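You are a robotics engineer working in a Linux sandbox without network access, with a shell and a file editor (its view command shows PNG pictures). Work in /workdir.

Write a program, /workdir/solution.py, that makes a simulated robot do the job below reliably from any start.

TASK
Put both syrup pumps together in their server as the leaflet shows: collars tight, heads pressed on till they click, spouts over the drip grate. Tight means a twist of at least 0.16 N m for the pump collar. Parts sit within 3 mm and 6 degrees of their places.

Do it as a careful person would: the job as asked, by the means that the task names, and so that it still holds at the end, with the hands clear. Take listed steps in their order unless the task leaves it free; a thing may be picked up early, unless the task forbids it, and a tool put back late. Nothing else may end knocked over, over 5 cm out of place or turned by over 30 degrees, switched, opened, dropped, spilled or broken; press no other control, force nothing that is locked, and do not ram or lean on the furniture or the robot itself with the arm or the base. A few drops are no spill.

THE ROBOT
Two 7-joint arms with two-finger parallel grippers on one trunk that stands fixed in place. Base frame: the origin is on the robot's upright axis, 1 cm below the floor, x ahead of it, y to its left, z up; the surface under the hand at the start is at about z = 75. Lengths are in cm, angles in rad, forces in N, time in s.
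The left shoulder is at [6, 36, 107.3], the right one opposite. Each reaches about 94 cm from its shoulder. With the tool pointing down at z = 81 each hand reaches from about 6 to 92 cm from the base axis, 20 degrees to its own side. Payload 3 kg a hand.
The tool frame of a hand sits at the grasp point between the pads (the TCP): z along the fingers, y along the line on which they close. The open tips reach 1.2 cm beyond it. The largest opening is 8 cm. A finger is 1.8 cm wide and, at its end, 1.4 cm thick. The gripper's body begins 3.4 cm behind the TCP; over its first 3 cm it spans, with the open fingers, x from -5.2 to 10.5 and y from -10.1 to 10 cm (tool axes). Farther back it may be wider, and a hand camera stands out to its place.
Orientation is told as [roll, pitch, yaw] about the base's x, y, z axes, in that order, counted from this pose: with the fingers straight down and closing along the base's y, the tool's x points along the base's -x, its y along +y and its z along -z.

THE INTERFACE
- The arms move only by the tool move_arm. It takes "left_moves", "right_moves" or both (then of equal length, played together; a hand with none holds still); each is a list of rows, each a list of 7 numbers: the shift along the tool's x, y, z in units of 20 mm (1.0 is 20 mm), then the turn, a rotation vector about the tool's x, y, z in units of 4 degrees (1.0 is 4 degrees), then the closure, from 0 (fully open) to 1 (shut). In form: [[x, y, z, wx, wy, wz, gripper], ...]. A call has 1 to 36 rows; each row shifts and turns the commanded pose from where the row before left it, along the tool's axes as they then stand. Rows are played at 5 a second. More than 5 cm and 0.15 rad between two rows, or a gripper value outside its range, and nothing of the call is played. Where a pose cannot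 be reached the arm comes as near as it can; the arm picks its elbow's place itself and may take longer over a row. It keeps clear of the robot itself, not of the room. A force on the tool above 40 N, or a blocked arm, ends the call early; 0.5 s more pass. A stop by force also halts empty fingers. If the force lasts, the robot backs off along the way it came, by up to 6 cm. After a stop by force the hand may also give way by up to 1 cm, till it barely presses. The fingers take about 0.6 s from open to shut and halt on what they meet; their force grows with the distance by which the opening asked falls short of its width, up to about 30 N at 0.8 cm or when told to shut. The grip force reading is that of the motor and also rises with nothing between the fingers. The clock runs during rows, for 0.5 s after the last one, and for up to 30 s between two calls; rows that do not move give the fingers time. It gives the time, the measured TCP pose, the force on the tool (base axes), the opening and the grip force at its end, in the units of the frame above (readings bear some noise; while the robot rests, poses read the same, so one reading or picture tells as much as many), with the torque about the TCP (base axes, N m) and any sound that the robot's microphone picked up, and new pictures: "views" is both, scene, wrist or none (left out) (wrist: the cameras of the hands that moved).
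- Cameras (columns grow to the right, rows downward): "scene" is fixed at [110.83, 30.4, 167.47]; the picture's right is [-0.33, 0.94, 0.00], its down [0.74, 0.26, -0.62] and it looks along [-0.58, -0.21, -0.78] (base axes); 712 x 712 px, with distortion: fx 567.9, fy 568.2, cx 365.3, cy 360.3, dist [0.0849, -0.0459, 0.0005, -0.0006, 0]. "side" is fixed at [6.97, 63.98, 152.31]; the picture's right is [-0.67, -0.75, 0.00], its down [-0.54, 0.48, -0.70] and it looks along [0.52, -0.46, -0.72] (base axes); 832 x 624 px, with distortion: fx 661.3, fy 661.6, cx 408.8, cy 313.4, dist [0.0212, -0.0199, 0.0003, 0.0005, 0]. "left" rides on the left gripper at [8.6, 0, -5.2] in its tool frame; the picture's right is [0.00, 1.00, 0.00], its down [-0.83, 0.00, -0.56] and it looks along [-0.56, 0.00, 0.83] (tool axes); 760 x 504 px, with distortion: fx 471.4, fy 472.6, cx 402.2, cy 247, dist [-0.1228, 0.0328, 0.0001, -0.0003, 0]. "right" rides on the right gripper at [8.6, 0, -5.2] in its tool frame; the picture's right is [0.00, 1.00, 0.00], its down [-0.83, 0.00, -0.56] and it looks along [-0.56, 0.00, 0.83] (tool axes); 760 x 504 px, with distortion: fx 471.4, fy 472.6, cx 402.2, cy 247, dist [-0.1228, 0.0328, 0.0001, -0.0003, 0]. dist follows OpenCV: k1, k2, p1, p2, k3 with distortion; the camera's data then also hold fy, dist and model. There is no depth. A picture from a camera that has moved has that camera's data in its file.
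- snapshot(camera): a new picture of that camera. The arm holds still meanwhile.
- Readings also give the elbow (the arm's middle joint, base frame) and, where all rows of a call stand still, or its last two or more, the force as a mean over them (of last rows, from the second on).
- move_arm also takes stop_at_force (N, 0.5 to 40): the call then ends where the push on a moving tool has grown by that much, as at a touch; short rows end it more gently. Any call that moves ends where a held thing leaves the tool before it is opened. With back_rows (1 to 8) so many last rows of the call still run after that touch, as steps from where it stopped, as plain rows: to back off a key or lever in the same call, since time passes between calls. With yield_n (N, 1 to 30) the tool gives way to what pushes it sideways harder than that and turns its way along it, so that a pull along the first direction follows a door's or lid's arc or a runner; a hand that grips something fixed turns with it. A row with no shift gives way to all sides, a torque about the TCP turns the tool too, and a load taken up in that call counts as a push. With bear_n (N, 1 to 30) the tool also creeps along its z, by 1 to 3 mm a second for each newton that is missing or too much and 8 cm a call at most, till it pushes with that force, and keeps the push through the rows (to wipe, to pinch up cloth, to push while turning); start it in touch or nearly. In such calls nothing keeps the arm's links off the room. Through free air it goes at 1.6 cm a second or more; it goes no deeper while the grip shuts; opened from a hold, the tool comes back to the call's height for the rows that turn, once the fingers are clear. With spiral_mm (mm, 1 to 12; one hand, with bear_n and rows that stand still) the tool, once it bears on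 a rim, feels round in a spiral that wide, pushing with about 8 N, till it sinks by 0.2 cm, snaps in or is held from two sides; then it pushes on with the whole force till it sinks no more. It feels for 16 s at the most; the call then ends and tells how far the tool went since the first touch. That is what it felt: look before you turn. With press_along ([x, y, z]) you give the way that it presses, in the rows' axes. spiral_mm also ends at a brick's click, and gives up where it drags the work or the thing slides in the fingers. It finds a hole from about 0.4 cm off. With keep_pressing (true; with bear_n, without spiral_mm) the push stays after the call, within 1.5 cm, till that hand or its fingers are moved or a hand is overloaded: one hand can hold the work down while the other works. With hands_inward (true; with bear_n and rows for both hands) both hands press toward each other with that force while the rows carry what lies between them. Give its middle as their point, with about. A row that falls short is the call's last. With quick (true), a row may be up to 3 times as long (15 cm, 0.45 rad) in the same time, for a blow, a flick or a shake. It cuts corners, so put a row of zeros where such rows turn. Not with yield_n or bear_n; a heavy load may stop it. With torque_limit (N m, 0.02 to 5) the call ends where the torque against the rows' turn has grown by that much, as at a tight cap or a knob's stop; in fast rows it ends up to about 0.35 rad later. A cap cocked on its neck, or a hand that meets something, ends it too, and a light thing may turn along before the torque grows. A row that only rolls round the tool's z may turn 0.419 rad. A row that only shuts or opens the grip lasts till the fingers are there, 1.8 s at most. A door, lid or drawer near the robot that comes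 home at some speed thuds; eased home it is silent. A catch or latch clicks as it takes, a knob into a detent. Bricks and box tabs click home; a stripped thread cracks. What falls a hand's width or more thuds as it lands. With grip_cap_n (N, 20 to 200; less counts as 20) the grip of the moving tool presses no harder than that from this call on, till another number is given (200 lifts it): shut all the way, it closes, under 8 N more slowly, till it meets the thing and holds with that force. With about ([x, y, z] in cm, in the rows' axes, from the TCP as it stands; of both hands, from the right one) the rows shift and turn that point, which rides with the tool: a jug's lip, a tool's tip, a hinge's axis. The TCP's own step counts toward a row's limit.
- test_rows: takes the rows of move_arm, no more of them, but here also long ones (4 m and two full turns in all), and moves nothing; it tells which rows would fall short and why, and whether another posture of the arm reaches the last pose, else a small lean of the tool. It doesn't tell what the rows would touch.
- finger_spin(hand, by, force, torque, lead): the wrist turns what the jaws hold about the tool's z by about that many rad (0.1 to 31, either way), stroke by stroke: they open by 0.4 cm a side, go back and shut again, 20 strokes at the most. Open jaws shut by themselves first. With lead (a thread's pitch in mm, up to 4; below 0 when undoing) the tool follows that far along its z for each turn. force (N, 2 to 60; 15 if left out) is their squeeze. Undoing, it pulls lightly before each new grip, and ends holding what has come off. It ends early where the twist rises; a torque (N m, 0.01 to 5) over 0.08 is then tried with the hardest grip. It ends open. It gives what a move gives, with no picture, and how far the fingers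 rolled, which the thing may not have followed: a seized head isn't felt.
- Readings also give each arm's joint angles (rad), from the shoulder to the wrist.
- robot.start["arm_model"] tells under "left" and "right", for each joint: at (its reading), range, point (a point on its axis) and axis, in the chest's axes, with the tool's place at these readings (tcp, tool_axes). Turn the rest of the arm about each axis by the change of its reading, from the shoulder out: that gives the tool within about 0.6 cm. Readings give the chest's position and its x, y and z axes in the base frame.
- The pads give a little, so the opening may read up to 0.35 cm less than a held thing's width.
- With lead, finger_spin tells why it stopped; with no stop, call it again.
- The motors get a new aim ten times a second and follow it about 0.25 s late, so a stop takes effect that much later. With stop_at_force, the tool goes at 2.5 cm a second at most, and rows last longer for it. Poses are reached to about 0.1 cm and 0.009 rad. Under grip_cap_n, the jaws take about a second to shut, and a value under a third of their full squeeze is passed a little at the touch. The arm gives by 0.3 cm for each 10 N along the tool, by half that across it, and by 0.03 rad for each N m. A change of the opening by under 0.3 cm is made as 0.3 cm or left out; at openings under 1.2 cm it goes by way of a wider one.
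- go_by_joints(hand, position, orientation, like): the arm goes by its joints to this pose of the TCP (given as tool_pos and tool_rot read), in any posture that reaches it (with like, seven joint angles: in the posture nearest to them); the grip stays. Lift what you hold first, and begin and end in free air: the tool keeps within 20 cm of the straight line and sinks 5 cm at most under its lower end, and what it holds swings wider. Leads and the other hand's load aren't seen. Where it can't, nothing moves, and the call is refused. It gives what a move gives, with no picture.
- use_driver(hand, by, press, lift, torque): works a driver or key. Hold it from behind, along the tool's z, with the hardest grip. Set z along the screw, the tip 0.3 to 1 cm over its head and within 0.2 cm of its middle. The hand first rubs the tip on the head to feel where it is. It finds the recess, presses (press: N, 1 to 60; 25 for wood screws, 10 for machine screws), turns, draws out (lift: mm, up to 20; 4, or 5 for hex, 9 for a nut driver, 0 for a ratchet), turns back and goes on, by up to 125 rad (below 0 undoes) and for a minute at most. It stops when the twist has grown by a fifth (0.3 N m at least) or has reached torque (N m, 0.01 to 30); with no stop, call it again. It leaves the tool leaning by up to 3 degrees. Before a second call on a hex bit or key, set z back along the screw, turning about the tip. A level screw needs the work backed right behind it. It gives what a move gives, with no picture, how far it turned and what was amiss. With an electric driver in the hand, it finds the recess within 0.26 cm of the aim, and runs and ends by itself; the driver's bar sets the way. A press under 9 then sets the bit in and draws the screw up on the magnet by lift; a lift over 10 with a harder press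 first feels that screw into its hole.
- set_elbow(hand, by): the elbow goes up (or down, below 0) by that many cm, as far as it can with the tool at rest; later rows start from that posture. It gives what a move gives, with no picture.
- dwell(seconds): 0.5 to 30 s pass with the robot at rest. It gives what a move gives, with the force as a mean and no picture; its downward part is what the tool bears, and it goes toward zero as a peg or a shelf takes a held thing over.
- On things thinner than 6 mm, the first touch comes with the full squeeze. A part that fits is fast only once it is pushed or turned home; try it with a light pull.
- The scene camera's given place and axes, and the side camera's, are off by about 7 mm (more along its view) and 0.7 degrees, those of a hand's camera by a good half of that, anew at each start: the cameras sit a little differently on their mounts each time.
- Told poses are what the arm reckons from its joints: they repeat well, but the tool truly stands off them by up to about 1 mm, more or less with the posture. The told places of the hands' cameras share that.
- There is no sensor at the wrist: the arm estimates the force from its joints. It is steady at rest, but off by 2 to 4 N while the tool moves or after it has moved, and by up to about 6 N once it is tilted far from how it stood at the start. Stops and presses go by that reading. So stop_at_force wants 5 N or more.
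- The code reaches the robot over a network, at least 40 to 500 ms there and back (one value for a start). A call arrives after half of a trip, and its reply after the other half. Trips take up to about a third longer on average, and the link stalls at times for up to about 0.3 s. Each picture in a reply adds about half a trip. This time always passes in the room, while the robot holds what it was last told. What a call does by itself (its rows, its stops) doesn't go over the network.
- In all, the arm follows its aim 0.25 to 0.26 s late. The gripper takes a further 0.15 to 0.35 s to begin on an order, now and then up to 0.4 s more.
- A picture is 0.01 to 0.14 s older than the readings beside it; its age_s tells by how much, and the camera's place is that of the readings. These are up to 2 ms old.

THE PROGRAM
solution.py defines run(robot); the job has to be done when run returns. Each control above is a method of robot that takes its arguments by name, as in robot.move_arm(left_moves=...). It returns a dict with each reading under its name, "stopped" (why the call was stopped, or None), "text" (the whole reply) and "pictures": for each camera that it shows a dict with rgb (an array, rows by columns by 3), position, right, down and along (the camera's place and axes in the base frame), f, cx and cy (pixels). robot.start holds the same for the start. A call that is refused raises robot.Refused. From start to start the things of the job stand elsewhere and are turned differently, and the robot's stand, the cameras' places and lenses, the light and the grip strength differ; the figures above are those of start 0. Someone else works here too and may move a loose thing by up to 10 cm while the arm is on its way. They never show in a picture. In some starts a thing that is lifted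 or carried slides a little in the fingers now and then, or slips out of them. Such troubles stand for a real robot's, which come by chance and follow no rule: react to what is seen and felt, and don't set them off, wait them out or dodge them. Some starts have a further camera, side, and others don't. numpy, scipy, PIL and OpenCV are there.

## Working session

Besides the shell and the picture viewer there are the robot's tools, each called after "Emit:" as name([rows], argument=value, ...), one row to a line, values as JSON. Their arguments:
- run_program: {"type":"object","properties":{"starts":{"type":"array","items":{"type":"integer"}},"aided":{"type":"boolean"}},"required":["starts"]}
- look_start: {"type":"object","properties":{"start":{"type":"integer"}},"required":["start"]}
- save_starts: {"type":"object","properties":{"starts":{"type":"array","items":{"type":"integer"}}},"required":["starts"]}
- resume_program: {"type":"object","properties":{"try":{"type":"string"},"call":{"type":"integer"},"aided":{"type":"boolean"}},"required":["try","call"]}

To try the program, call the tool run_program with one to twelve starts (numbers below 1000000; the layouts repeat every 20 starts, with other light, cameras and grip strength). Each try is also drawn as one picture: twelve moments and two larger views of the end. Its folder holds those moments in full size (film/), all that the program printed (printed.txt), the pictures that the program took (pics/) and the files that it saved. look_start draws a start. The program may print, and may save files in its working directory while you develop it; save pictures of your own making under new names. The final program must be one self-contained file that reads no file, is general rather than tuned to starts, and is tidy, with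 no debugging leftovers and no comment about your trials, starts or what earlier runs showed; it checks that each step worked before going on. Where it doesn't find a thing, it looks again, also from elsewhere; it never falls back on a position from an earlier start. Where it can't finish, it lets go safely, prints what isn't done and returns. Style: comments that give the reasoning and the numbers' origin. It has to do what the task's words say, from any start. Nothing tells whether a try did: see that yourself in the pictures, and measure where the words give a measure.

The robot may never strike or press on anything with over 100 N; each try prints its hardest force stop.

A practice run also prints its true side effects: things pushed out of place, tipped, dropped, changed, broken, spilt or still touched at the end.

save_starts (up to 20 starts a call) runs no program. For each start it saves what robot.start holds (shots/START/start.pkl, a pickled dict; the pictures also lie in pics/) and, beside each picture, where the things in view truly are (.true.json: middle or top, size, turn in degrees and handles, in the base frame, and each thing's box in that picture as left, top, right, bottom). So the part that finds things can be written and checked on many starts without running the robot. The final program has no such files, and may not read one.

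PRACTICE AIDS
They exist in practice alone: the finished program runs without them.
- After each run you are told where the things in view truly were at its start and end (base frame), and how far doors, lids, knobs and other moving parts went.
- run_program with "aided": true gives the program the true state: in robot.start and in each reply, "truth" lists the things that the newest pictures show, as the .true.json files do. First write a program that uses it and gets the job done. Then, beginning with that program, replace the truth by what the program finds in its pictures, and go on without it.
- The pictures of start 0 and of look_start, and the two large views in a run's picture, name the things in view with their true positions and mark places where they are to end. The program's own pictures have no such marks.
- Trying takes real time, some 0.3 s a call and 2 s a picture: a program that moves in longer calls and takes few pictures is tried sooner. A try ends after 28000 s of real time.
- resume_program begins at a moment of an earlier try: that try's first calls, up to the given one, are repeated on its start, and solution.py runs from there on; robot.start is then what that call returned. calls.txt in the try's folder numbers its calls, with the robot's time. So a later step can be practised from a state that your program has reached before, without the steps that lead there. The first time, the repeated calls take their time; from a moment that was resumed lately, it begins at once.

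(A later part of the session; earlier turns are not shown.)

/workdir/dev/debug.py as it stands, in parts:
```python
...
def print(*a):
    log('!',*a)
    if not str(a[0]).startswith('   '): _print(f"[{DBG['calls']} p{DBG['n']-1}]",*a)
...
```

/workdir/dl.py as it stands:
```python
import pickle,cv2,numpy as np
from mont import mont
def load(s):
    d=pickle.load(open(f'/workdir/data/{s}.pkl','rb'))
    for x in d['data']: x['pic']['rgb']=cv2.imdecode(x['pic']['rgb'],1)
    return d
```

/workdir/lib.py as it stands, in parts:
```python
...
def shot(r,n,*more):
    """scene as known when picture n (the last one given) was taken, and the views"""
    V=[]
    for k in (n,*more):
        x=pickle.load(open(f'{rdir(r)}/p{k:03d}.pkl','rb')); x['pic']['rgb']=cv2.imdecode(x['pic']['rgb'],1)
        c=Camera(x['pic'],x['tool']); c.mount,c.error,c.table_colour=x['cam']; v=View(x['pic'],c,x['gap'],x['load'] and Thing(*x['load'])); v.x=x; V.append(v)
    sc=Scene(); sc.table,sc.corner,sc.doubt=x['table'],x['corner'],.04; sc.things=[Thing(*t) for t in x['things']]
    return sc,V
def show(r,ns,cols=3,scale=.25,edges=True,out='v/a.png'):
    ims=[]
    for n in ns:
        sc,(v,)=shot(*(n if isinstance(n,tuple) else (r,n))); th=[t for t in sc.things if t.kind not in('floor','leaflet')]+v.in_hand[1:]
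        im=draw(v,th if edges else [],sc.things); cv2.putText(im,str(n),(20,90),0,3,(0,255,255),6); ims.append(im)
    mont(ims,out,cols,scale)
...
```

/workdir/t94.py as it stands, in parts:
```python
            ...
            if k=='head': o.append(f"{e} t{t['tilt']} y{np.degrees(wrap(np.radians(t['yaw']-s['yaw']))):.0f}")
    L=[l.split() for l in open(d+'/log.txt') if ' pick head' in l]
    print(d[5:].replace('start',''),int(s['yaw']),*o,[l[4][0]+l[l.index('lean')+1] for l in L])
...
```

```bash
cd /workdir && cat lib.py | head -80; grep -h "did not go in" runs/05[3-9]_start*/printed.txt | sort | uniq -c; for f in runs/05[3-9]_start*/printed.txt; do if [ $(wc -l < $f) -gt 1 ]; then echo $f; cat $f | cut -c1-110; fi; done | head -90
```

```text
import glob
exec(''.join(open(f).read() for f in sorted(glob.glob('/workdir/src/*.py'))))
from dl import *
np.set_printoptions(precision=2,suppress=True,linewidth=200)
NAMES='TABLE WHITE BLACK STEEL MIRROR HOLE SHADE RED LABEL BLUE COIL PAPER FOOD ROBOT'.split()
def kind_of(t):
    if 'leaflet' in t['name']: return 'leaflet'
    return {'syrup server':'server','drip grate':'grate','valve ball':'ball','drying board':'board','syrup pump leaflet':'leaflet','wrapped waffle':'waffle','applesauce cup':'cup'}.get(t['name'],t['name'].replace('pump ',''))
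def from_truth(t):
    k=kind_of(t)
    if k not in SHAPES: return None
    P=shift(t['centre'][0],t['centre'][1],t['foot_top_z'][0])@turn(Z*np.radians(t['yaw']))
    if k=='head': P=P@shift(y=4.2,z=.1)
    if k=='ball': P=shift(*t['centre'])@shift(z=-.8)
    x=Thing(k,P); x.t=t; x.lying=k!='ball' and t['tilt']>30
    return x
def views_of(d):
    cams={}; V=[]
    for x in d['data']:
        if x['hand'] not in cams: cams[x['hand']]=Camera(x['pic'],x['tool'])
        v=View(x['pic'],cams[x['hand']],x['gap']); v.x=x; v.hand=x['hand']; v.tag=x['tag']; V.append(v)
    return cams,V
def truth_of(V):
    seen={}
    for v in V:
        for t in v.x['truth']: seen[t['name'],tuple(np.round(t['centre']))]=t
    return [x for x in map(from_truth,seen.values()) if x]
def err(th,T):
    c=[t for t in T if t.kind==th.kind]
    if not c: return np.full(3,99.),99,None
    f=lambda t:(apply(th.pose,Z*th.bounds[1,2]/2)[0]-t.t['centre']) if t.lying else th.position-t.position
    t=min(c,key=lambda t:norm(f(t))); per=RESTS[th.kind][0][1]
    a=np.degrees(wrap(np.arctan2(th.pose[1,0],th.pose[0,0])-np.radians(t.t['yaw']),per)) if per and not t.lying else 0
    if t.lying!=(th.pose[2,2]<.7): a=90
    return f(t),a,t
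def draw(v,things,world=None,crop=None,size=None):
    k=3; im=cv2.resize(v.rgb[...,::-1].copy(),None,fx=k,fy=k,interpolation=cv2.INTER_CUBIC)
    for t in things:
        if not v.may_show(t): continue
        o=Outline(t,v,world or things,.3)
        if not len(o.points): continue
        w=o.match(np.zeros(len(o.points)),.04)[1]
        for p,x in zip(o.pixels,w): cv2.circle(im,tuple(np.rint((p+.5)*k-.5).astype(int).tolist()),2 if crop is not None else 4,(0,255,0) if x>.3 else (0,0,255),-1)
    if crop is not None:
        c=(v.pixels(crop.middle)[0]+.5)*k; r=int(max(crop.radius*1.25,2)*470/norm(crop.middle-v.eye)*k)
        im=cv2.resize(cv2.getRectSubPix(im,(2*r,2*r),tuple(c.tolist())),(size,size),interpolation=cv2.INTER_AREA)
    return im
def restore(s):
    d=load(s); cams,V=views_of(d); r=pickle.load(open(f'/workdir/data/sv{s}.pkl','rb')); sc=Scene(); sc.doubt=.04; sc.table=r['table']; sc.corner=r['border']; sc.things=[Thing(*t) for t in r['things']]
    for h,c in cams.items(): c.error,c.table_colour=r['cams'][h]
    return d,cams,V,sc
def topdown(sc,V,T=(),k=3):
    G=lattice(np.arange(120,5,-1/k),np.arange(80,-90,-1/k),[sc.table])[:,:,0]; A=[]
    for v in V:
        p=v.pixels(G); a=sample(v.rgb,p).astype(np.float32); a[~v.shows(p)]=np.nan; A.append(a)
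    import warnings; warnings.simplefilter('ignore')
    im=np.nan_to_num(np.nanmedian(A,0))[...,::-1].astype(np.uint8).copy()
    im[abs(sc.inside_border(G))<.2]=(0,255,255); f=lambda p:(int((80-p[1])*k),int((120-p[0])*k))
    for t in sc.things:
        P=apply(t.pose,lattice(*t.bounds.T).reshape(-1,3)); cv2.polylines(im,[cv2.convexHull(np.array([f(p) for p in P]))],True,(0,255,0))
    for t in T: cv2.circle(im,f(t.position),2,(255,0,255),-1)
    return im
def rdir(r): return glob.glob(f'/workdir/runs/{r}*')[0] if '_' not in r else '/workdir/runs/'+r.replace('_','_start')
def shot(r,n,*more):
    """scene as known when picture n (the last one given) was taken, and the views"""
    V=[]
    for k in (n,*more):
        x=pickle.load(open(f'{rdir(r)}/p{k:03d}.pkl','rb')); x['pic']['rgb']=cv2.imdecode(x['pic']['rgb'],1)
        c=Camera(x['pic'],x['tool']); c.mount,c.error,c.table_colour=x['cam']; v=View(x['pic'],c,x['gap'],x['load'] and Thing(*x['load'])); v.x=x; V.append(v)
    sc=Scene(); sc.table,sc.corner,sc.doubt=x['table'],x['corner'],.04; sc.things=[Thing(*t) for t in x['things']]
    return sc,V
def show(r,ns,cols=3,scale=.25,edges=True,out='v/a.png'):
    ims=[]
    for n in ns:
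        sc,(v,)=shot(*(n if isinstance(n,tuple) else (r,n))); th=[t for t in sc.things if t.kind not in('floor','leaflet')]+v.in_hand[1:]
        im=draw(v,th if edges else [],sc.things); cv2.putText(im,str(n),(20,90),0,3,(0,255,255),6); ims.append(im)
    mont(ims,out,cols,scale)
def survey_of(r,ns=range(2,16)):
    sc,V=shot(r,*ns); cams={}
    for v in V: v.camera=cams.setdefault(v.x['hand'],v.camera); v.hand=v.x['hand']
      1 [305 p65] spring: the spring did not go in
      1 [650 p99] head: the head did not go in
      1 spring: the spring did not go in
runs/053_start130/printed.txt
right camera: no camera can be brought to the server
left camera: no camera can be brought to the server
grate: the grate is no longer between the fingers
grate: no camera can be brought to the grate
grate: no camera can be brought to the grate
grate: no camera can be brought to the grate
grate: no camera can be brought to the grate
grate: no camera can be brought to the grate
grate: no camera can be brought to the grate
grate: no camera can be brought to the grate
grate: no camera can be brought to the grate
grate: no camera can be brought to the grate
grate: no camera can be brought to the grate
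grate: no camera can be brought to the grate
grate: no camera can be brought to the grate
grate: no camera can be brought to the grate
Stopped: the grate could not be fitted. Not done: grate, barrel, barrel, ball, ball, spring, spring, plunger, 
runs/053_start131/printed.txt
spring: the spring did not go in
plunger: the plunger is no longer between the fingers
Both pumps are put together.
runs/053_start132/printed.txt
collar: the collar is not seen where it was
Both pumps are put together.
runs/053_start133/printed.txt
barrel: the barrel is no longer between the fingers
Stopped: the barrel is nowhere to be seen. Not done: barrel, barrel, ball, ball, spring, spring, plunger, plun
runs/053_start137/printed.txt
barrel: the barrel is no longer between the fingers
barrel: the plunger is not seen where it was
barrel: the collar is not seen where it was
barrel: the barrel is no longer between the fingers
plunger: the plunger is no longer between the fingers
Both pumps are put together.
runs/053_start139/printed.txt
barrel: the barrel is not seen where it was
collar: the collar is no longer between the fingers
Both pumps are put together.
runs/054_start133/printed.txt
[154 p39] barrel: the barrel is not seen where it was
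[225 p54] Stopped: until. Not done: ball, ball, spring, spring, plunger, plunger, collar, collar, head, head.
runs/055_start133/printed.txt
[112 p31] grate: the grate is no longer between the fingers
[159 p40] barrel: the barrel is no longer between the fingers
[217 p52] ball: the ball is no longer between the fingers
[226 p54] ball: the arm finds no clear way
[237 p56] ball: the ball is not seen where it was
[260 p61] ball: the ball is not seen where it was
[421 p110] ball: no hand can get at the ball
[421 p110] ball: no hand can get at the ball
[421 p110] ball: no hand can get at the ball
[421 p110] ball: no hand can get at the ball
[421 p110] ball: no hand can get at the ball
[421 p110] ball: no hand can get at the ball
[421 p110] ball: no hand can get at the ball
[421 p110] ball: no hand can get at the ball
[421 p110] ball: no hand can get at the ball
[421 p110] ball: no hand can get at the ball
[421 p110] ball: no hand can get at the ball
[421 p110] Stopped: the ball could not be fitted. Not done: ball, spring, spring, plunger, plunger, collar, co
runs/055_start138/printed.txt
[114 p31] grate: the grate is no longer between the fingers
[180 p43] barrel: the barrel is no longer between the fingers
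[239 p55] ball: the ball is no longer between the fingers
[298 p65] spring: the spring is no longer between the fingers
[354 p75] plunger: the plunger is no longer between the fingers
[425 p85] collar: the collar is no longer between the fingers
[527 p92] collar: the collar is not seen where it was
[661 p105] head: the server is not seen where it was
[693 p112] head: the head is no longer between the fingers
[704 p113] head: the head ends +0.9 cm from its seat
[715 p114] head: the head ends +0.9 cm from its seat
[726 p115] head: the head ends +1.1 cm from its seat
[737 p116] head: the head ends +1.1 cm from its seat
[748 p117] head: the head ends +1.1 cm from its seat
[759 p118] head: the head ends +1.1 cm from its seat
[770 p119] head: the head ends +1.1 cm from its seat
[781 p120] head: the head ends +1.1 cm from its seat
[792 p121] head: the head ends +1.1 cm from its seat
[803 p122] head: the head ends +1.1 cm from its seat
[814 p123] head: the head ends +1.1 cm from its seat
[825 p124] head: the head ends +1.1 cm from its seat
[836 p125] head: the head ends +1.1 cm from its seat
[836 p125] Stopped: the head could not be fitted. Not done: head, head.
runs/056_start138/printed.txt
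[9 p2] head: the server is not seen where it was
[41 p9] head: the head is no longer between the fingers
[59 p12] head: the head does not click on, and has to be put on anew
[71 p14] head: the head is not seen where it was
```

```bash
cd /workdir && cat > t100.py <<'E'
from lib import *
show('059_151',[63,64,65,70],cols=2,scale=.33,edges=False)
sc,(v,)=shot('059_151',65)
print(v.x['tool'])
for t in v.x.get('truth',[]): print(t['name'],t['centre'],t['tilt'],t['yaw'])
print(v.x.keys())
E
python3 t100.py | head -40
```

```text
[[-0.51 -0.43  0.75 85.39]
 [-0.24  0.9   0.36 21.63]
 [-0.83  0.01 -0.56 89.54]
 [ 0.    0.    0.    1.  ]]
syrup server [80.5, 25.4, 78.7] 0 -65.0
drip grate [75.2, 22.9, 74.9] 0 -64.0
pump barrel [86.1, 22.0, 80.7] 0 115.0
valve ball [86.2, 22.0, 76.9] 46 98.0
pump spring [86.0, 21.9, 89.3] 179 78.0
pump plunger [52.5, -22.9, 77.5] 0 126.0
pump barrel [81.4, 32.0, 80.7] 0 -154.0
valve ball [81.4, 32.0, 76.9] 0 103.0
pump spring [81.3, 31.9, 80.6] 0 -18.0
pump plunger [52.9, -3.4, 77.5] 0 66.0
pump collar [69.2, 6.7, 74.2] 0 9.0
pump head [53.7, 30.7, 74.5] 1 83.0
pump collar [89.1, 46.3, 74.2] 0 -93.0
pump head [58.9, 39.2, 74.5] 1 59.0
syrup pump leaflet [94.1, -16.1, 86.4] 0 -92.0
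drying board [70.5, -12.9, 74.1] 0 -89.0
dict_keys(['pic', 'truth', 'hand', 'tool', 'gap', 'load', 'cam', 'table', 'corner', 'things', 'extra'])
```

View /workdir/v/a.png

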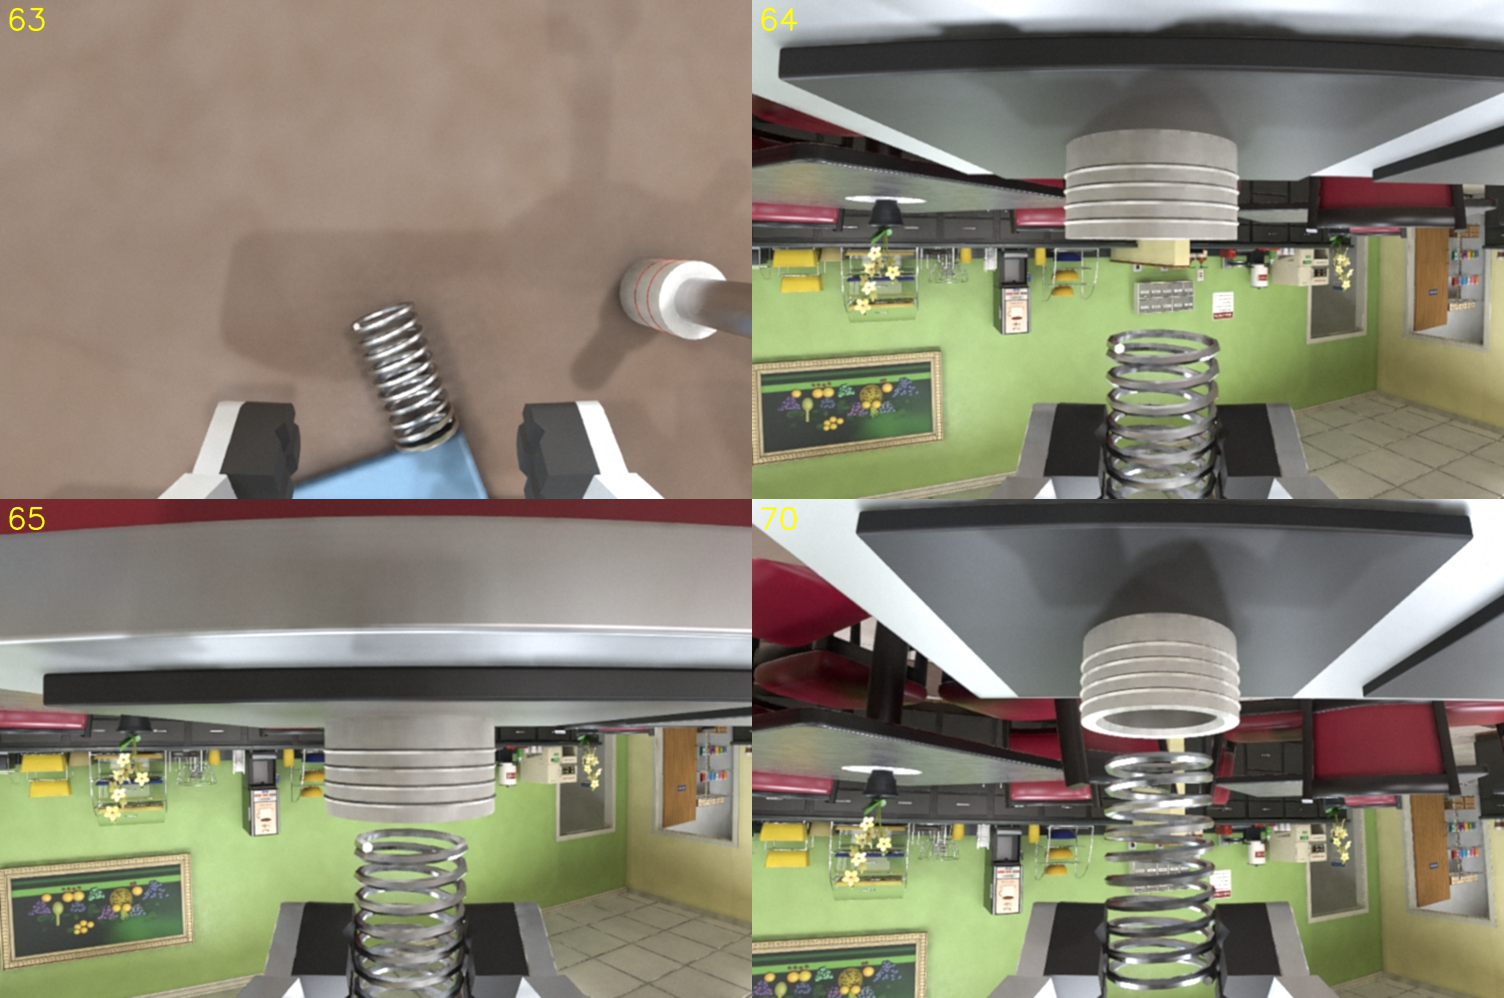

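```bash
cd /workdir && sed -n 1,561p src/g_handling.py
```

```text
# ------------------------------------------------------------------- handling

@dataclass
class Part:
    """How a kind of part is handled. Heights are those of its underside over the table."""
    width: float  # between the pads
    tips: float  # from its underside up to the fingertips
    hover: float  # where it is lined up, about 1 cm over the first thing it will meet
    release: float  # where it is let go
    short: float  # how far short of that it may stop and still be safe to let go
    seat: float  # where it ends


BORE_BOTTOM, NECK_TOP, STEM_TOP = 3.75, 13.35, 18.55
PARTS = {
    "grate": Part(5.6, 0.4, 4.0, 1.45, 0.9, RECESS_FLOOR),
    # It is held by its neck and hangs by its lid on the server's top.
    "barrel": Part(3.4, 10.1, SERVER_TOP + 1.2, 1.75, 0.35, 1.75),
    # Ball and spring are let go with the fingertips 1 cm over the neck and slide down the bore.
    "ball": Part(1.6, 0.2, NECK_TOP + 1.2, NECK_TOP + 0.6, 0.4, 3.0),
    "spring": Part(2.24, 2.7, NECK_TOP + 0.9, NECK_TOP - 1.6, 0.8, 5.2),
    "plunger": Part(1.4, 6.6, NECK_TOP + 0.9, 9.75, 2.8, 9.75),
    # The collar is let go on the stem just before the stem's top would meet the palm.
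    "collar": Part(4.6, 0.4, STEM_TOP + 0.9, 14.0, 2.0, 11.7),
    "head": Part(3.4, 0.6, STEM_TOP + 0.9, 17.1, 0.8, 17.1),
}
# The fingers open this much wider than a part: four times the cameras' error on each side.
SPARE_OPENING = 1.3
# Flat pads fix a part only across themselves. It may sit about as it was taken, have slid along
# them, or have tilted too: the reach and the freedom of the fit for each case, where y is the
# line on which the jaws close, and z the part's axis.
IN_THE_HAND = ((0.3, (0.05, 0.1, 0.05, 0, 0, 0.1)), (1.2, (0.5, 0.1, 0.5, 0, 0, 0.1)),
               (1.2, (0.5, 0.1, 0.5, 0, 0.1, 0.1)))
# These have much the same outline either way up, and for the spring either way will do.
END_FOR_END = {kind: lying(kind, 0, np.pi) for kind in ("spring", "collar", "head")}
# Grips on a lying part that are good only for laying it somewhere else: how far along from the
# middle of its axis, and the turn from closing across it. The hand is 21 cm wide, so near a wall it
# has to take a spring or plunger askew; the closing jaws swivel these into line.
RELAY_GRIPS = {"spring": [*itertools.product((0, 1.2, -1.2), [0]),
                          *itertools.product([0], (0.35, -0.35, 0.7, -0.7, 1.2, -1.2, np.pi / 2))],
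               "plunger": [*itertools.product((0, 1.5), np.arange(-3, 4) * 0.35),
                           *itertools.product([3.1], (0, 0.35, -0.35))],
               "head": [(0, np.pi / 2), (-0.2, 0.63)]}
SWIVEL_PERIODS = {"spring": np.pi / 2, "plunger": np.pi}
# To stand a fallen head up the jaws would have to close in the line of its spout. So it is taken
# across its diagonal, 0.63 rad off that line, and turned about that as far as the table lets the
# hand, by 1.3 rad: into the first two of these poses, from which it sinks onto its base. From the
# other two an upturned head sinks onto its side.
TOPPLING = {"head": [lying("head", tilt, roll * side)
                     for tilt, roll in ((-0.56, 0.41), (0.05, 1.9)) for side in (-1, 1)]}
LEANS = (0, 0.2, -0.2, 0.4, -0.4, 0.6, -0.6, 0.8, -0.8)
# A grip this far off a part's axis takes it lying down with the camera still clear of the table.
STEEPEST = 1.15
# An upturned collar or head is first laid on its side. Held like this, at its upper end, that turn
# keeps the hand's back 0.6 cm over the table at its start, and the camera at its end.
TIPPING_GRIP = tool_pose((0.5, 0, 0.3), 0, 0.95)
# Where and which way the server is pushed so that it slides straight: in line with its weight,
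# at the tray's front or just under the top of the other three walls.
SERVER_FACES = (((0, -9.7, 0.4), Y), ((0, 9.7, 9.7), -Y),
                ((-11.8, 2, 9.7), X), ((11.8, 2, 9.7), -X))
IN_PLACE = 4.5  # the task lets a thing end 5 cm out of place


@cache
def grips(kind):
    """The tool's poses in the frame of the upright part."""
    spots = {"grate": [(x, yaw) for x in (-8, 0, 8) for yaw in (0, np.pi)],
             # The spout has to pass between the fingers.
             "head": [(0, yaw) for yaw in YAWS if abs(np.sin(yaw)) > 0.8],
             }.get(kind, [(0, yaw) for yaw in YAWS])
    return np.array([tool_pose((x, 0, PARTS[kind].tips + tip_depth(lean)), yaw, lean)
                     for lean in (*LEANS, STEEPEST) for x, yaw in spots])


def tip_depth(lean):
    """How far the lowest corner of a 1.8 cm wide fingertip lies under the tool's point."""
    return FINGER_TIP * np.cos(lean) + 0.9 * abs(np.sin(lean))


def width_of(kind, holds):
    """The width between the pads, for poses of the part in the tool's frame. Of a long part that
    lies askew only the 3 cm count that a leaning finger may cover."""
    width, length = PARTS[kind].width, Thing(kind, UPRIGHT).bounds[1, 2]
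    skew = np.arcsin(abs(holds[..., 1, 2]).clip(0, 1))
    return np.minimum(width * np.cos(skew) + length * np.sin(skew),
                      width / np.cos(skew) + 3 * np.tan(skew))


def opening_for(kind, holds):
    return np.minimum(width_of(kind, holds) + SPARE_OPENING, 8.0).round(2)


def is_level(poses, slope=0.05):
    """Whether the jaws close level and the hand comes from above, as it has to near the table."""
    return (abs(poses[..., 2, 1]) < slope) & (lean_of(poses) < 1)


def is_toppling(kind, poses):
    tilts = [pose[2, 2] for pose in TOPPLING.get(kind, [])]
    return np.isclose(poses[..., 2, 2, None], tilts).any(-1)


def without_lean(pose):
    return tool_pose(pose[:3, 3], heading(pose @ FINGERS_DOWN))


def off_ground(poses, ground):
    """The tool's poses, raised where the fingertips would come within 2 mm of the ground."""
    poses = poses.copy()
    poses[..., 2, 3] = np.maximum(poses[..., 2, 3], ground + 0.2 + tip_depth(lean_of(poses)))
    return poses


def pushing(point, way, depth):
    """The tool's poses in which shut fingers, going this way with their tips at the point's height,
    meet a thing there that reaches `depth` up along them."""
    poses, onward, ends = [], unit(way), skin(fingers(0)[::2], 0.2)
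    for yaw, lean in itertools.product(YAWS, LEANS):
        pose = tool_pose(Z * tip_depth(lean), yaw, lean)
        tips = apply(pose, ends)
        tips = tips[tips[:, 2] < depth] * (1, 1, 0)
        foremost = tips[tips @ onward > (tips @ onward).max() - 0.05].mean(0)
        poses.append(shift(*point - foremost) @ pose)
    return np.array(poses)


def spun(pose, kind):
    """The pose in all the turns about its own axis in which the part looks the same."""
    period = RESTS[kind][0][1] or YAWS[1]
    return np.array([pose @ turn(Z * yaw) for yaw in np.arange(0, 2 * np.pi - 1e-6, period)])


class Handling(Bench):
    """Picking parts up, lining them up and putting them down."""

    def loose(self, *kinds):
        return [part for part in self.scene.all(*kinds or PARTS) if not part.fitted]

    def pick_poses(self, part):
        """The tool's poses that take the part as it rests, with level jaws clear of the ground."""
        poses = part.pose @ grips(part.kind)
        if part.kind in END_FOR_END:
            poses = np.vstack([poses, part.pose @ END_FOR_END[part.kind] @ grips(part.kind)])
        if part.kind in ("collar", "head") and part.pose[2, 2] < -0.9:
            end = shift(*part.position) @ turn(Z * heading(part.pose))
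            poses = np.vstack([poses, spun(end, "collar") @ TIPPING_GRIP])
        if part.lies:
            axis, ways = part.pose[:3, 2], RELAY_GRIPS.get(part.kind, [(0, 0)])
            across, side = np.arctan2(*axis[1::-1]), np.copysign(1, part.pose[2, 0])
            poses = np.vstack([poses, [
                tool_pose(part.core + axis * along, across + side * yaw + back, lean)
                for (along, yaw), back, lean in itertools.product(ways, (0, np.pi), LEANS)]])
        ground = max(self.scene.ground(part.core), min(part.position[2], *part.foot[:, 2]))
        on_stem = part.position[2] > self.scene.table + STEM_TOP - 2
        poses = off_ground(poses[is_level(poses, 0.4) if on_stem else is_level(poses)], ground)
        itself = HeightMap([part], self.scene.table)
        openings = opening_for(part.kind, inverse(poses) @ part.pose)
        astride = np.array([itself.is_clear(apply(pose, finger_skin(opening)), 0)
                            for pose, opening in zip(poses, openings)], bool)
        return poses[astride & (itself.lift_needed(apply(poses, hand_skin(0.9)), 0.8) <= 0)]

    @staticmethod
    def holds_for(part, picks):
        """The part's pose in the shut jaws for each pick; a spring's free end is to go down."""
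        holds = inverse(picks) @ part.pose
        if part.lies and part.kind in SWIVEL_PERIODS:
            skews = np.arctan2(picks[:, 0, 1], -picks[:, 1, 1]) - np.arctan2(*part.pose[1::-1, 2])
            skews = wrap(skews, SWIVEL_PERIODS[part.kind])
            holds = [turn(pick[2, :3] * skew) for pick, skew in zip(picks, skews)] @ holds
        if part.kind == "spring":
            holds[holds[:, 2, 2] > 0] @= END_FOR_END["spring"]
        if part.kind == "collar":  # it is round, so it can be tipped about any line of the jaws
            holds = np.array([hold @ turn(Z * np.arctan2(*hold[1, 1::-1])) for hold in holds])
        return holds

    def rate_grips(self, arm, kind, poses, holds, space):
        hanging = PARTS[kind].tips + FINGER_TIP
        return self.rate(arm, poses, opening_for(kind, holds), space, hanging) - lean_of(poses)

    def rate_picks(self, arm, part, picks, space):
        scores = self.rate_grips(arm, part.kind, picks, inverse(picks) @ part.pose, space)
        swivelled = picks @ self.holds_for(part, picks)
        swivel = norm(np.cross(swivelled[:, :3, 2], part.pose[:3, 2]))
        hindered = space.lift_needed(apply(swivelled, skin(part.solids, 0.9)), 0) > 0.5
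        return np.where(hindered & (swivel > 0.1), -np.inf, scores - 2 * swivel)

    def rate_places(self, arm, kind, holds, targets, space):
        """The rating of the tool's pose for each hold (rows) and target (columns)."""
        poses = (targets[None] @ inverse(holds)[:, None]).reshape(-1, 4, 4)
        # With one finger under it, a part could not be let go.
        scores, level = np.full(len(poses), -np.inf), np.flatnonzero(abs(poses[:, 2, 1]) < 0.2)
        _, first, back = np.unique((poses[level] + 1e-4).round(2).reshape(-1, 16) + 0.0, axis=0,
                                   return_index=True, return_inverse=True)
        if len(first := level[first]):
            scores[level] = self.rate_grips(arm, kind, poses[first], holds[first // len(targets)],
                                            space)[back]
        # A finger that turns upright from more than 0.6 rad tips a toppling head back.
        toppling = np.tile(is_toppling(kind, targets), len(holds))
        scores[toppling & (lean_of(poses) > 0.6)] = -np.inf
        if len(some := np.flatnonzero(toppling & np.isfinite(scores))):
            upright = np.array([without_lean(pose) for pose in poses[some]])
            scores[some] = np.minimum(scores[some], self.rate(arm, upright, 8, space))
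        # A part is left out of one arm's reach, or upturned, only where nothing else will do.
        remote, upturned = self.overreach(targets[:, :3, 3]).max(0) > 8, targets[:, 2, 2] < -0.9
        scores = scores.reshape(len(holds), len(targets)) - 3 * remote - 9 * upturned
        if kind == "grate":  # its end sticks out past the server, where a loose part may stand
            plate = apply(targets, skin(SHAPES[kind], 0.9) * (1, 1, 0))
            plate[..., 2] = self.scene.table + PEG_TOP + 0.1
            scores[:, space.lift_needed(plate, 0) > 0] = -np.inf
        return scores

    def can_be_taken(self, part):
        picks, space = self.pick_poses(part), self.space(*self.loose())
        return any(np.isfinite(self.rate_picks(arm, part, picks, space)).any()
                   for arm in self.arms if len(picks))

    def plan(self, parts, targets, *ignored):
        """The best part, arm and grip to bring one of the parts to one of the targets, or None."""
        best, plan = -np.inf, None
        for part in parts:
            kind, space, picks = part.kind, self.space(part, *ignored), self.pick_poses(part)
            for arm in self.arms if len(picks) and len(targets) else ():
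                scores = self.rate_picks(arm, part, picks, space)
                able = np.flatnonzero(np.isfinite(scores))
                if len(able) == 0:
                    continue
                holds = self.holds_for(part, picks[able])
                scores = scores[able] + self.rate_places(arm, kind, holds, targets, space).max(1)
                if kind == "head":  # a spout that points to the camera can be measured in the hand
                    scores -= 0.5 * holds[:, 0, 1]
                scores -= 0.1 * (arm in self.parked)
                if scores.max() > best:
                    best, plan = scores.max(), (part, arm, picks[able[scores.argmax()]])
        return plan

    def check_way_up(self, part, views):
        """Only the size of the opening tells a collar's two ends apart, and only from close by."""
        pose, support = part.pose, self.scene.support([part], views)
        part.pose = pose @ END_FOR_END[part.kind]
        if self.scene.support([part], views) > support:
            raise Failed(f"the {part.kind} lies the other way up")
        part.pose = pose

    def pick(self, part, arm, pose):
        """Looks at the part from the side and from just above the grip, then takes it."""
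        opening = float(opening_for(part.kind, inverse(pose) @ part.pose))
        self.face([arm], part, 26 + part.radius, [(raised(pose, 6) @ CAMERA)[:3, 3]])
        arm.set_opening(opening)
        views, planned = [], pose
        for _ in range(2):
            if views:
                self.travel(arm, raised(pose, 6))
            views.append(self.look(arm))
            before = part.pose
            self.scene.refine(part, views)
            least = SEEN / (2 if part.kind in FAINT else 1)
            if part not in self.cleared and self.scene.support([part], views[-1:]) < least:
                self.doubt(part)
            pose = part.pose @ inverse(before) @ pose
        if part.kind == "collar" and not part.lies:
            self.check_way_up(part, views)
        if norm((pose - planned)[:3, 3]) > 0.3 and np.isinf(
                self.rate(arm, pose[None], opening, self.space(part))[0]):
            raise Failed(f"seen from close by, the grip on the {part.kind} has too little room")
        arm.move(raised(pose, 6))
        arm.descend(pose)
        arm.set_opening(0, grip_cap_n=200)
        hold = self.holds_for(part, arm.pose[None])[0]
        if not arm.spans(width_of(part.kind, hold)):
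            if part in self.cleared and arm.spans(0):
                self.scene.mistaken.append(Thing(part.kind, part.pose))
            self.doubt(part)
< truncated lines 273-283 >
        spots = lattice(np.arange(30.0, 80, 4), np.arange(-40.0, 44, 4), [self.scene.table])
        spots = spots.reshape(-1, 3)
        edges = np.vstack([apply(thing.pose, skin(thing.solids, 2))[:, :2]
                           for thing in self.scene.things if thing.kind != "floor"])
        room = np.minimum(norm(spots[:, None, :2] - edges).min(1), self.scene.inside_border(spots))
        # Round the server the hands need more room than elsewhere.
        room = np.minimum(room, norm(spots - self.scene.server.position) / 2 - 2)
        rests = np.array([turn(Z * yaw) @ shift(*-Thing(kind, rest).middle[:2]) @ rest
                          for rest in [rest for rest, _ in RESTS[kind]] + TOPPLING.get(kind, [])
                          for yaw in YAWS])
        space, body, chosen = self.space(), skin(SHAPES[kind], 0.9), {}
        for count, merit in ((4, np.minimum(room, 13) - self.overreach(spots).max(0)),
                             (6, room - self.overreach(spots).min(0))):
            for spot in spots[np.argsort(-merit)]:
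                if len(chosen) < count and all(norm(spot - other) > 7 for other in chosen):
                    bodies = apply(rests, body) + spot
                    free = (np.isinf(space.height(bodies, 1.4)).all(1)
                            & (self.scene.inside_border(bodies).min(1) > 2))
                    if free.any():
                        chosen[tuple(spot)] = shift(*spot) @ rests[free]
        if not chosen:
            raise Failed(f"the table has no free spot for the {kind}")
        poses = np.vstack(list(chosen.values()))
        # A lying part may roll a few cm when it is let go.
        laid = poses[(abs(poses[:, 2, 2]) < 0.9) & (self.scene.inside_border(poses[:, :3, 3]) > 11)]
        rolled = laid @ turn(Z * np.pi * (kind != "head"))
        return np.vstack([poses[abs(poses[:, 2, 2]) > 0.9], laid, rolled])

    def stepping_stones(self, kind, targets):
        """The free spots from which the part can go on to one of the targets, if any are given.
        Standing, it offers every grip; lying, it has to be taken by its top."""
        spots = self.free_spots(kind)
        if targets is None:
            return spots
        space, good = self.space(), spots[:, 2, 2] > 0.7
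        picks = off_ground(spots[:, None] @ grips(kind), self.scene.table)
        index, grip = np.nonzero(is_level(picks) & ~good[:, None])
        holds = inverse(grips(kind)[grip])
        for arm in self.arms if len(index) else ():
            scores = (self.rate_grips(arm, kind, picks[index, grip], holds, space)
                      + self.rate_places(arm, kind, holds, targets, space).max(1))
            good[index[np.isfinite(scores)]] = True
        return spots[good]

    def carry(self, arm, targets, height):
        """Brings the held part to this height over the handiest target, and returns that."""
        scores = self.rate_places(arm, arm.load.kind, arm.load.pose[None], targets, self.space())[0]
        if np.isinf(scores.max()):
            raise Failed(f"the {arm.load.kind} can't be brought to its place in this grip")
        goals = targets @ inverse(arm.load.pose)
        way = norm((goals - arm.aim)[:, :3, 3]) + 3 * angle_between(arm.aim, goals)
        index = np.argmax(scores - way / 60)
        self.travel(arm, raised(goals[index], height))
        return targets[index]

    def measure_load(self, arm, view):
        """Finds how the part sits in the fingers now, since it may have slid."""
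        if arm.load.kind in FAINT:
            return  # from so near they show no outline at all, but they have room in the bore
        part, best = view.in_hand.pop(), SEEN
        across, axis, taken = view.tool[:3, 1], part.pose[:3, 2], part.pose
        # Steel that faces up mirrors the hand here, so it may have any colour.
        solids = [type(solid)(solid.frame, solid.half, ANYTHING, solid.side)
                  if solid.cap == STEEL else solid for solid in part.solids]
        for reach, freedom in IN_THE_HAND:
            guess = Thing(part.kind, taken, solids)
            support = self.scene.fit([guess], [view], reach, freedom,
                                     np.c_[np.cross(across, axis), across, axis])
            # One picture tells depth and tilt poorly, so a bolder guess has to fit clearly better.
            if support > best + 0.08 and norm(guess.position - taken[:3, 3]) < 2:
                best, part.pose = support, guess.pose
        view.in_hand.append(part)
        arm.load.pose = inverse(view.tool) @ part.pose

    def put_down(self, arm, spots=None):
        """Stands the held part on a free spot of the table."""
        kind = arm.load.kind
        spots = self.free_spots(kind) if spots is None else spots
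        target = self.carry(arm, spots, 5)
        self.measure_load(arm, arm.view())
        goal = target @ inverse(arm.load.pose)
        arm.move(raised(goal, 1.5))
        arm.feel(raised(goal, -0.2))
        self.scene.things.append(Thing(kind, target))
        arm.let_go()
        if is_toppling(kind, target):
            # The spout may now rest on a finger, which lets it down by turning upright.
            self.doubted.add(self.scene.things[-1])
            arm.play(straight(arm.aim, without_lean(arm.aim), 1, 0.05), stop_at_force=TOUCH)

    def move_aside(self, part, arm, pose, spots):
        self.pick(part, arm, pose)
        self.put_down(arm, spots)

    def best_path(self, paths, *ignored):
        """The arm and the path of poses that leave its shut hand the most room, or None."""
        space = self.space(*ignored)
        scores = np.array([
            (self.rate(arm, paths.reshape(-1, 4, 4), 0, space).reshape(paths.shape[:2])
             - lean_of(paths) - 0.1 * angle_between(arm.aim, paths[:, 0])[:, None]).min(1)
            - 0.5 * (arm in self.parked) for arm in self.arms])
        arm, index = np.unravel_index(scores.argmax(), scores.shape)
        return (self.arms[arm], paths[index]) if np.isfinite(scores.max()) else None

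    def nudges(self, parts):
        """Thing, point and way of each push that may get one of the parts out of a corner. Pushed
        along its axis a lying part does not roll, so those come first, and the server last."""
        eighths = (0, 4), (2, 6), (1, 3, 5, 7)
        for yaws, length, part in itertools.product(eighths, (4, 8, 13, 20), parts):
            for yaw in np.arctan2(*part.pose[1::-1, 2]) + np.pi / 4 * np.array(yaws):
                onward = turn(Z * yaw)[:3, 0]
                behind = part.core - 20 * onward
                point = behind + onward * cast([part], behind, onward[None])[0]
                yield part, np.r_[point[:2], part.foot[:, 2].max() + 0.2], length * onward
        yield from sorted(self.server_pushes(4, 2, 8, 12, 16),
                          key=lambda push: norm(self.slid + push[2]) > IN_PLACE)

    def server_pushes(self, *lengths):
        server = self.scene.server
        return [(server, apply(server.pose, point)[0], server.pose[:3, :3] @ onward * length)
                for length, (point, onward) in itertools.product(lengths, SERVER_FACES)]

    def plan_push(self, pushes, parts, *ignored):
        """The first of the pushes that has room and helps with the parts, if any are given: the
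        thing, the arm and its path up to 1 cm from the thing. Else None."""
        for thing, point, way in pushes:
            group = self.scene.with_contents(thing)
            steps = np.array([shift(*way * share) for share in spaced(0, 1, 2 / norm(way))])
            # A thing may be pushed off the drying board, but not onto it.
            track = apply(steps[1:], thing.foot)
            if (self.space(*group, *ignored).lift_needed(track, 0.4).max() > 0.7
                    or self.scene.inside_border(track[-1]).min() < 0):
                continue
            self.scene.displace(thing, way)
            helps = not parts or any(self.can_be_taken(part) for part in parts)
            self.scene.displace(thing, -way)
            starts = pushing(point - unit(way), way, 1.5)
            hands = apply(starts, np.vstack([hand_skin(1.8), finger_skin(0)]))
            starts = starts[HeightMap(group, self.scene.table).lift_needed(hands, 0.4) <= 0]
            if helps and len(starts):
                if plan := self.best_path(steps @ starts[:, None], *group, *ignored):
                    return thing, *plan
        return None

    def push(self, thing, arm, path):
        self.travel(arm, raised(path[0], 5))
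        arm.set_opening(0)
        self.look(arm)
        arm.descend(path[0])
        way = (path[-1] - path[0])[:3, 3]
        # The full server takes up to 25 N to slide.
        way = way - unit(way) * arm.feel(shift(*unit(way)) @ path[-1],
                                         force=33 if thing.kind == "server" else TOUCH)
        before = thing.position
        self.scene.displace(thing, way)
        arm.move(shift(*way) @ path[0])
        self.seek(thing)
        self.slid += (thing.position - before) * (thing.kind == "server")

    def return_server(self):
        """Pushes the server back if it had to make more room than it may end with."""
        for _ in range(4):
            if norm(self.slid) < IN_PLACE:
                return
            pushes = sorted((push for push in self.server_pushes(*range(2, 17))
                             if norm(self.slid + push[2]) < norm(self.slid) - 1),
                            key=lambda push: norm(self.slid + push[2]))
            if plan := self.with_room(partial(self.plan_push, pushes, [])):
                self.push(*plan)
        raise Failed("the server is not back in its place")

    def fetch(self, kind, targets):
        """Returns an arm that holds a part of this kind in a grip that suits the targets."""
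        for arm in self.arms:
            if arm.load and arm.load.kind == kind:
                return arm
            if arm.load:
                self.put_down(arm)
        wanted = self.loose(kind)
        if plan := self.with_room(partial(self.plan, wanted, targets), wanted):
            self.pick(*plan)
            return plan[1]
        # No grip serves both ends of the way, so the part has to change hands or grips.
        for onward in (targets, None):
            planner = partial(self.plan, wanted, self.stepping_stones(kind, onward))
            if plan := self.with_room(planner, wanted):
                self.move_aside(*plan, self.stepping_stones(kind, onward))
                raise Failed(f"the {kind} was put down to be taken anew")
        if plan := self.with_room(partial(self.plan_push, [*self.nudges(wanted)], wanted), wanted):
            self.push(*plan)
            raise Failed(f"the {plan[0].kind} was pushed, so that the {kind} can be taken")
        raise Failed(f"no hand can get at the {kind}")

    def out_of_the_way(self, part, planner):
        """The free spots at which the part would leave the planner the room that it needs."""
        spots, pose, good = self.free_spots(part.kind), part.pose, []
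        middles = apply(spots, part.bounds).mean(1)[:, :2].round() + 0.0
        _, first, back = np.unique(middles, axis=0, return_index=True, return_inverse=True)
        for spot in spots[first]:
            part.pose = spot
            good.append(bool(planner()))
        part.pose = pose
        return spots[np.array(good)[back]]

    def with_room(self, planner, needed=()):
        """What the planner finds once the loose parts in its way are moved aside, or None if
        that wouldn't help. The planner is called with the things that it may ignore."""
        loose = [part for part in self.loose() if part not in needed]
        if plan := planner():
            return plan
        if not planner(*loose):
            return None
        for part in sorted(loose, key=lambda part: not part.lies):
            others = [other for other in loose if other is not part]
            if planner(*others):
                loose = others
        while loose:
            part = loose.pop(0)
            spots = self.out_of_the_way(part, partial(planner, *loose))
            if not (plan := self.plan([part], spots)):  # then it is freed for the next attempt
                self.with_room(partial(self.plan, [part], spots), [*needed, part])
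                break
            self.move_aside(*plan, spots)
        return planner()

    def searches(self, thing):
        """Views, and how to search them: near the thing's old place, on the whole table, round and
        on the server, and on the table again from other sides. A part has to be somewhere, so in
        the end a faint likeness will do; the grip then tells whether it was right."""
        busy = [arm for arm in self.arms if arm.load]
        # It may have been moved by 10 cm, and a dropped part may roll a little farther.
        nearby = {"centre": thing.position[:2], "half": (16, 16),
                  "views": self.look_around(busy or self.arms, thing, 32 + thing.radius, 3)}
        yield nearby
        for arm in busy:
            self.put_down(arm)
        yield {"views": self.survey()}
        if thing.kind in PARTS:
            at_server = {"centre": self.scene.server.position[:2], "half": (18, 18),
                         "views": self.look_around(self.arms, self.scene.server, 38, 4)}
            for level in (0, GRATE_TOP, SERVER_TOP + 0.2):  # the last also serves for the lids
                yield at_server | {"level": level}
        if thing.kind in ("server", *PARTS):
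            yield {"views": self.survey(4)}
            yield nearby | {"bar": 0.5}
            yield {"views": self.survey(-4), "bar": 0.5}

    def seek(self, thing):
        """Finds a doubted thing again."""
        before = thing.position
        self.cleared.discard(thing)
        if any(self.scene.find_again(thing, **search) for search in self.searches(thing)):
            if norm(thing.position - before) < 0.4:
                self.cleared.add(thing)
        elif thing.kind in ("server", *PARTS):
            raise Lost(f"the {thing.kind} is nowhere to be seen")
        else:
            self.scene.things.remove(thing)

    def recover(self):
        """After a failure: finds what was lost or moved. Where nothing was, the grip may be at
        fault, so a held part is put down to be taken anew."""
        for arm in self.arms:
            if arm.has_lost_load:
                lost = Thing(arm.load.kind, shift(*arm.pose[:2, 3], self.scene.table))
                self.scene.things.append(lost)
                self.doubted.add(lost)
                arm.load = None
            if arm.load and not self.doubted:
                self.put_down(arm)
            if not arm.load and arm.opening == 0:
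                arm.let_go()
        # Large things first, since small ones may stand on them or behind them.
        for thing in sorted(self.doubted, key=lambda thing: -thing.radius):
            self.seek(thing)
            self.doubted.remove(thing)
```

```bash
cd /workdir && grep -H "inspect head" runs/0[45]*_start*/log.txt | sed 's/runs\///; s/\/log.txt//' | awk '{print}' | python3 -c "
import sys,re
import numpy as np
A=[]
for l in sys.stdin:
    m=re.findall(r'\[([^\]]*)\]',l)
    try:
        r=[float(x) for x in m[2].split()]; p=[float(x) for x in m[1].split()]
        a=float(re.search(r' a(-?[\d.]+)',l).group(1))
    except Exception as e: continue
    A.append((r[2],a,*p))
    if abs(r[2])>=0.035: print(l.strip()[:150])
A=np.array(A); print(len(A),A.std(0),abs(A).max(0))
" | tail -40; grep -H "spout was not" runs/0*_start*/log.txt | cut -c1-100 | tail -20
```

```text
059_start159:[694 p106] inspect head [-0.13 -0.16 -0.12] [0.   0.   0.04] [ 0.03 -0.   -0.06] a-0.0 t2/0 [16.85 20.15]
117 [0.01139801 0.4154321  0.04267894 0.04741996 0.10874214] [0.04 1.   0.13 0.16 0.44]
runs/025_start8/log.txt:[700 p111] ! head: the spout was not over the grate
```

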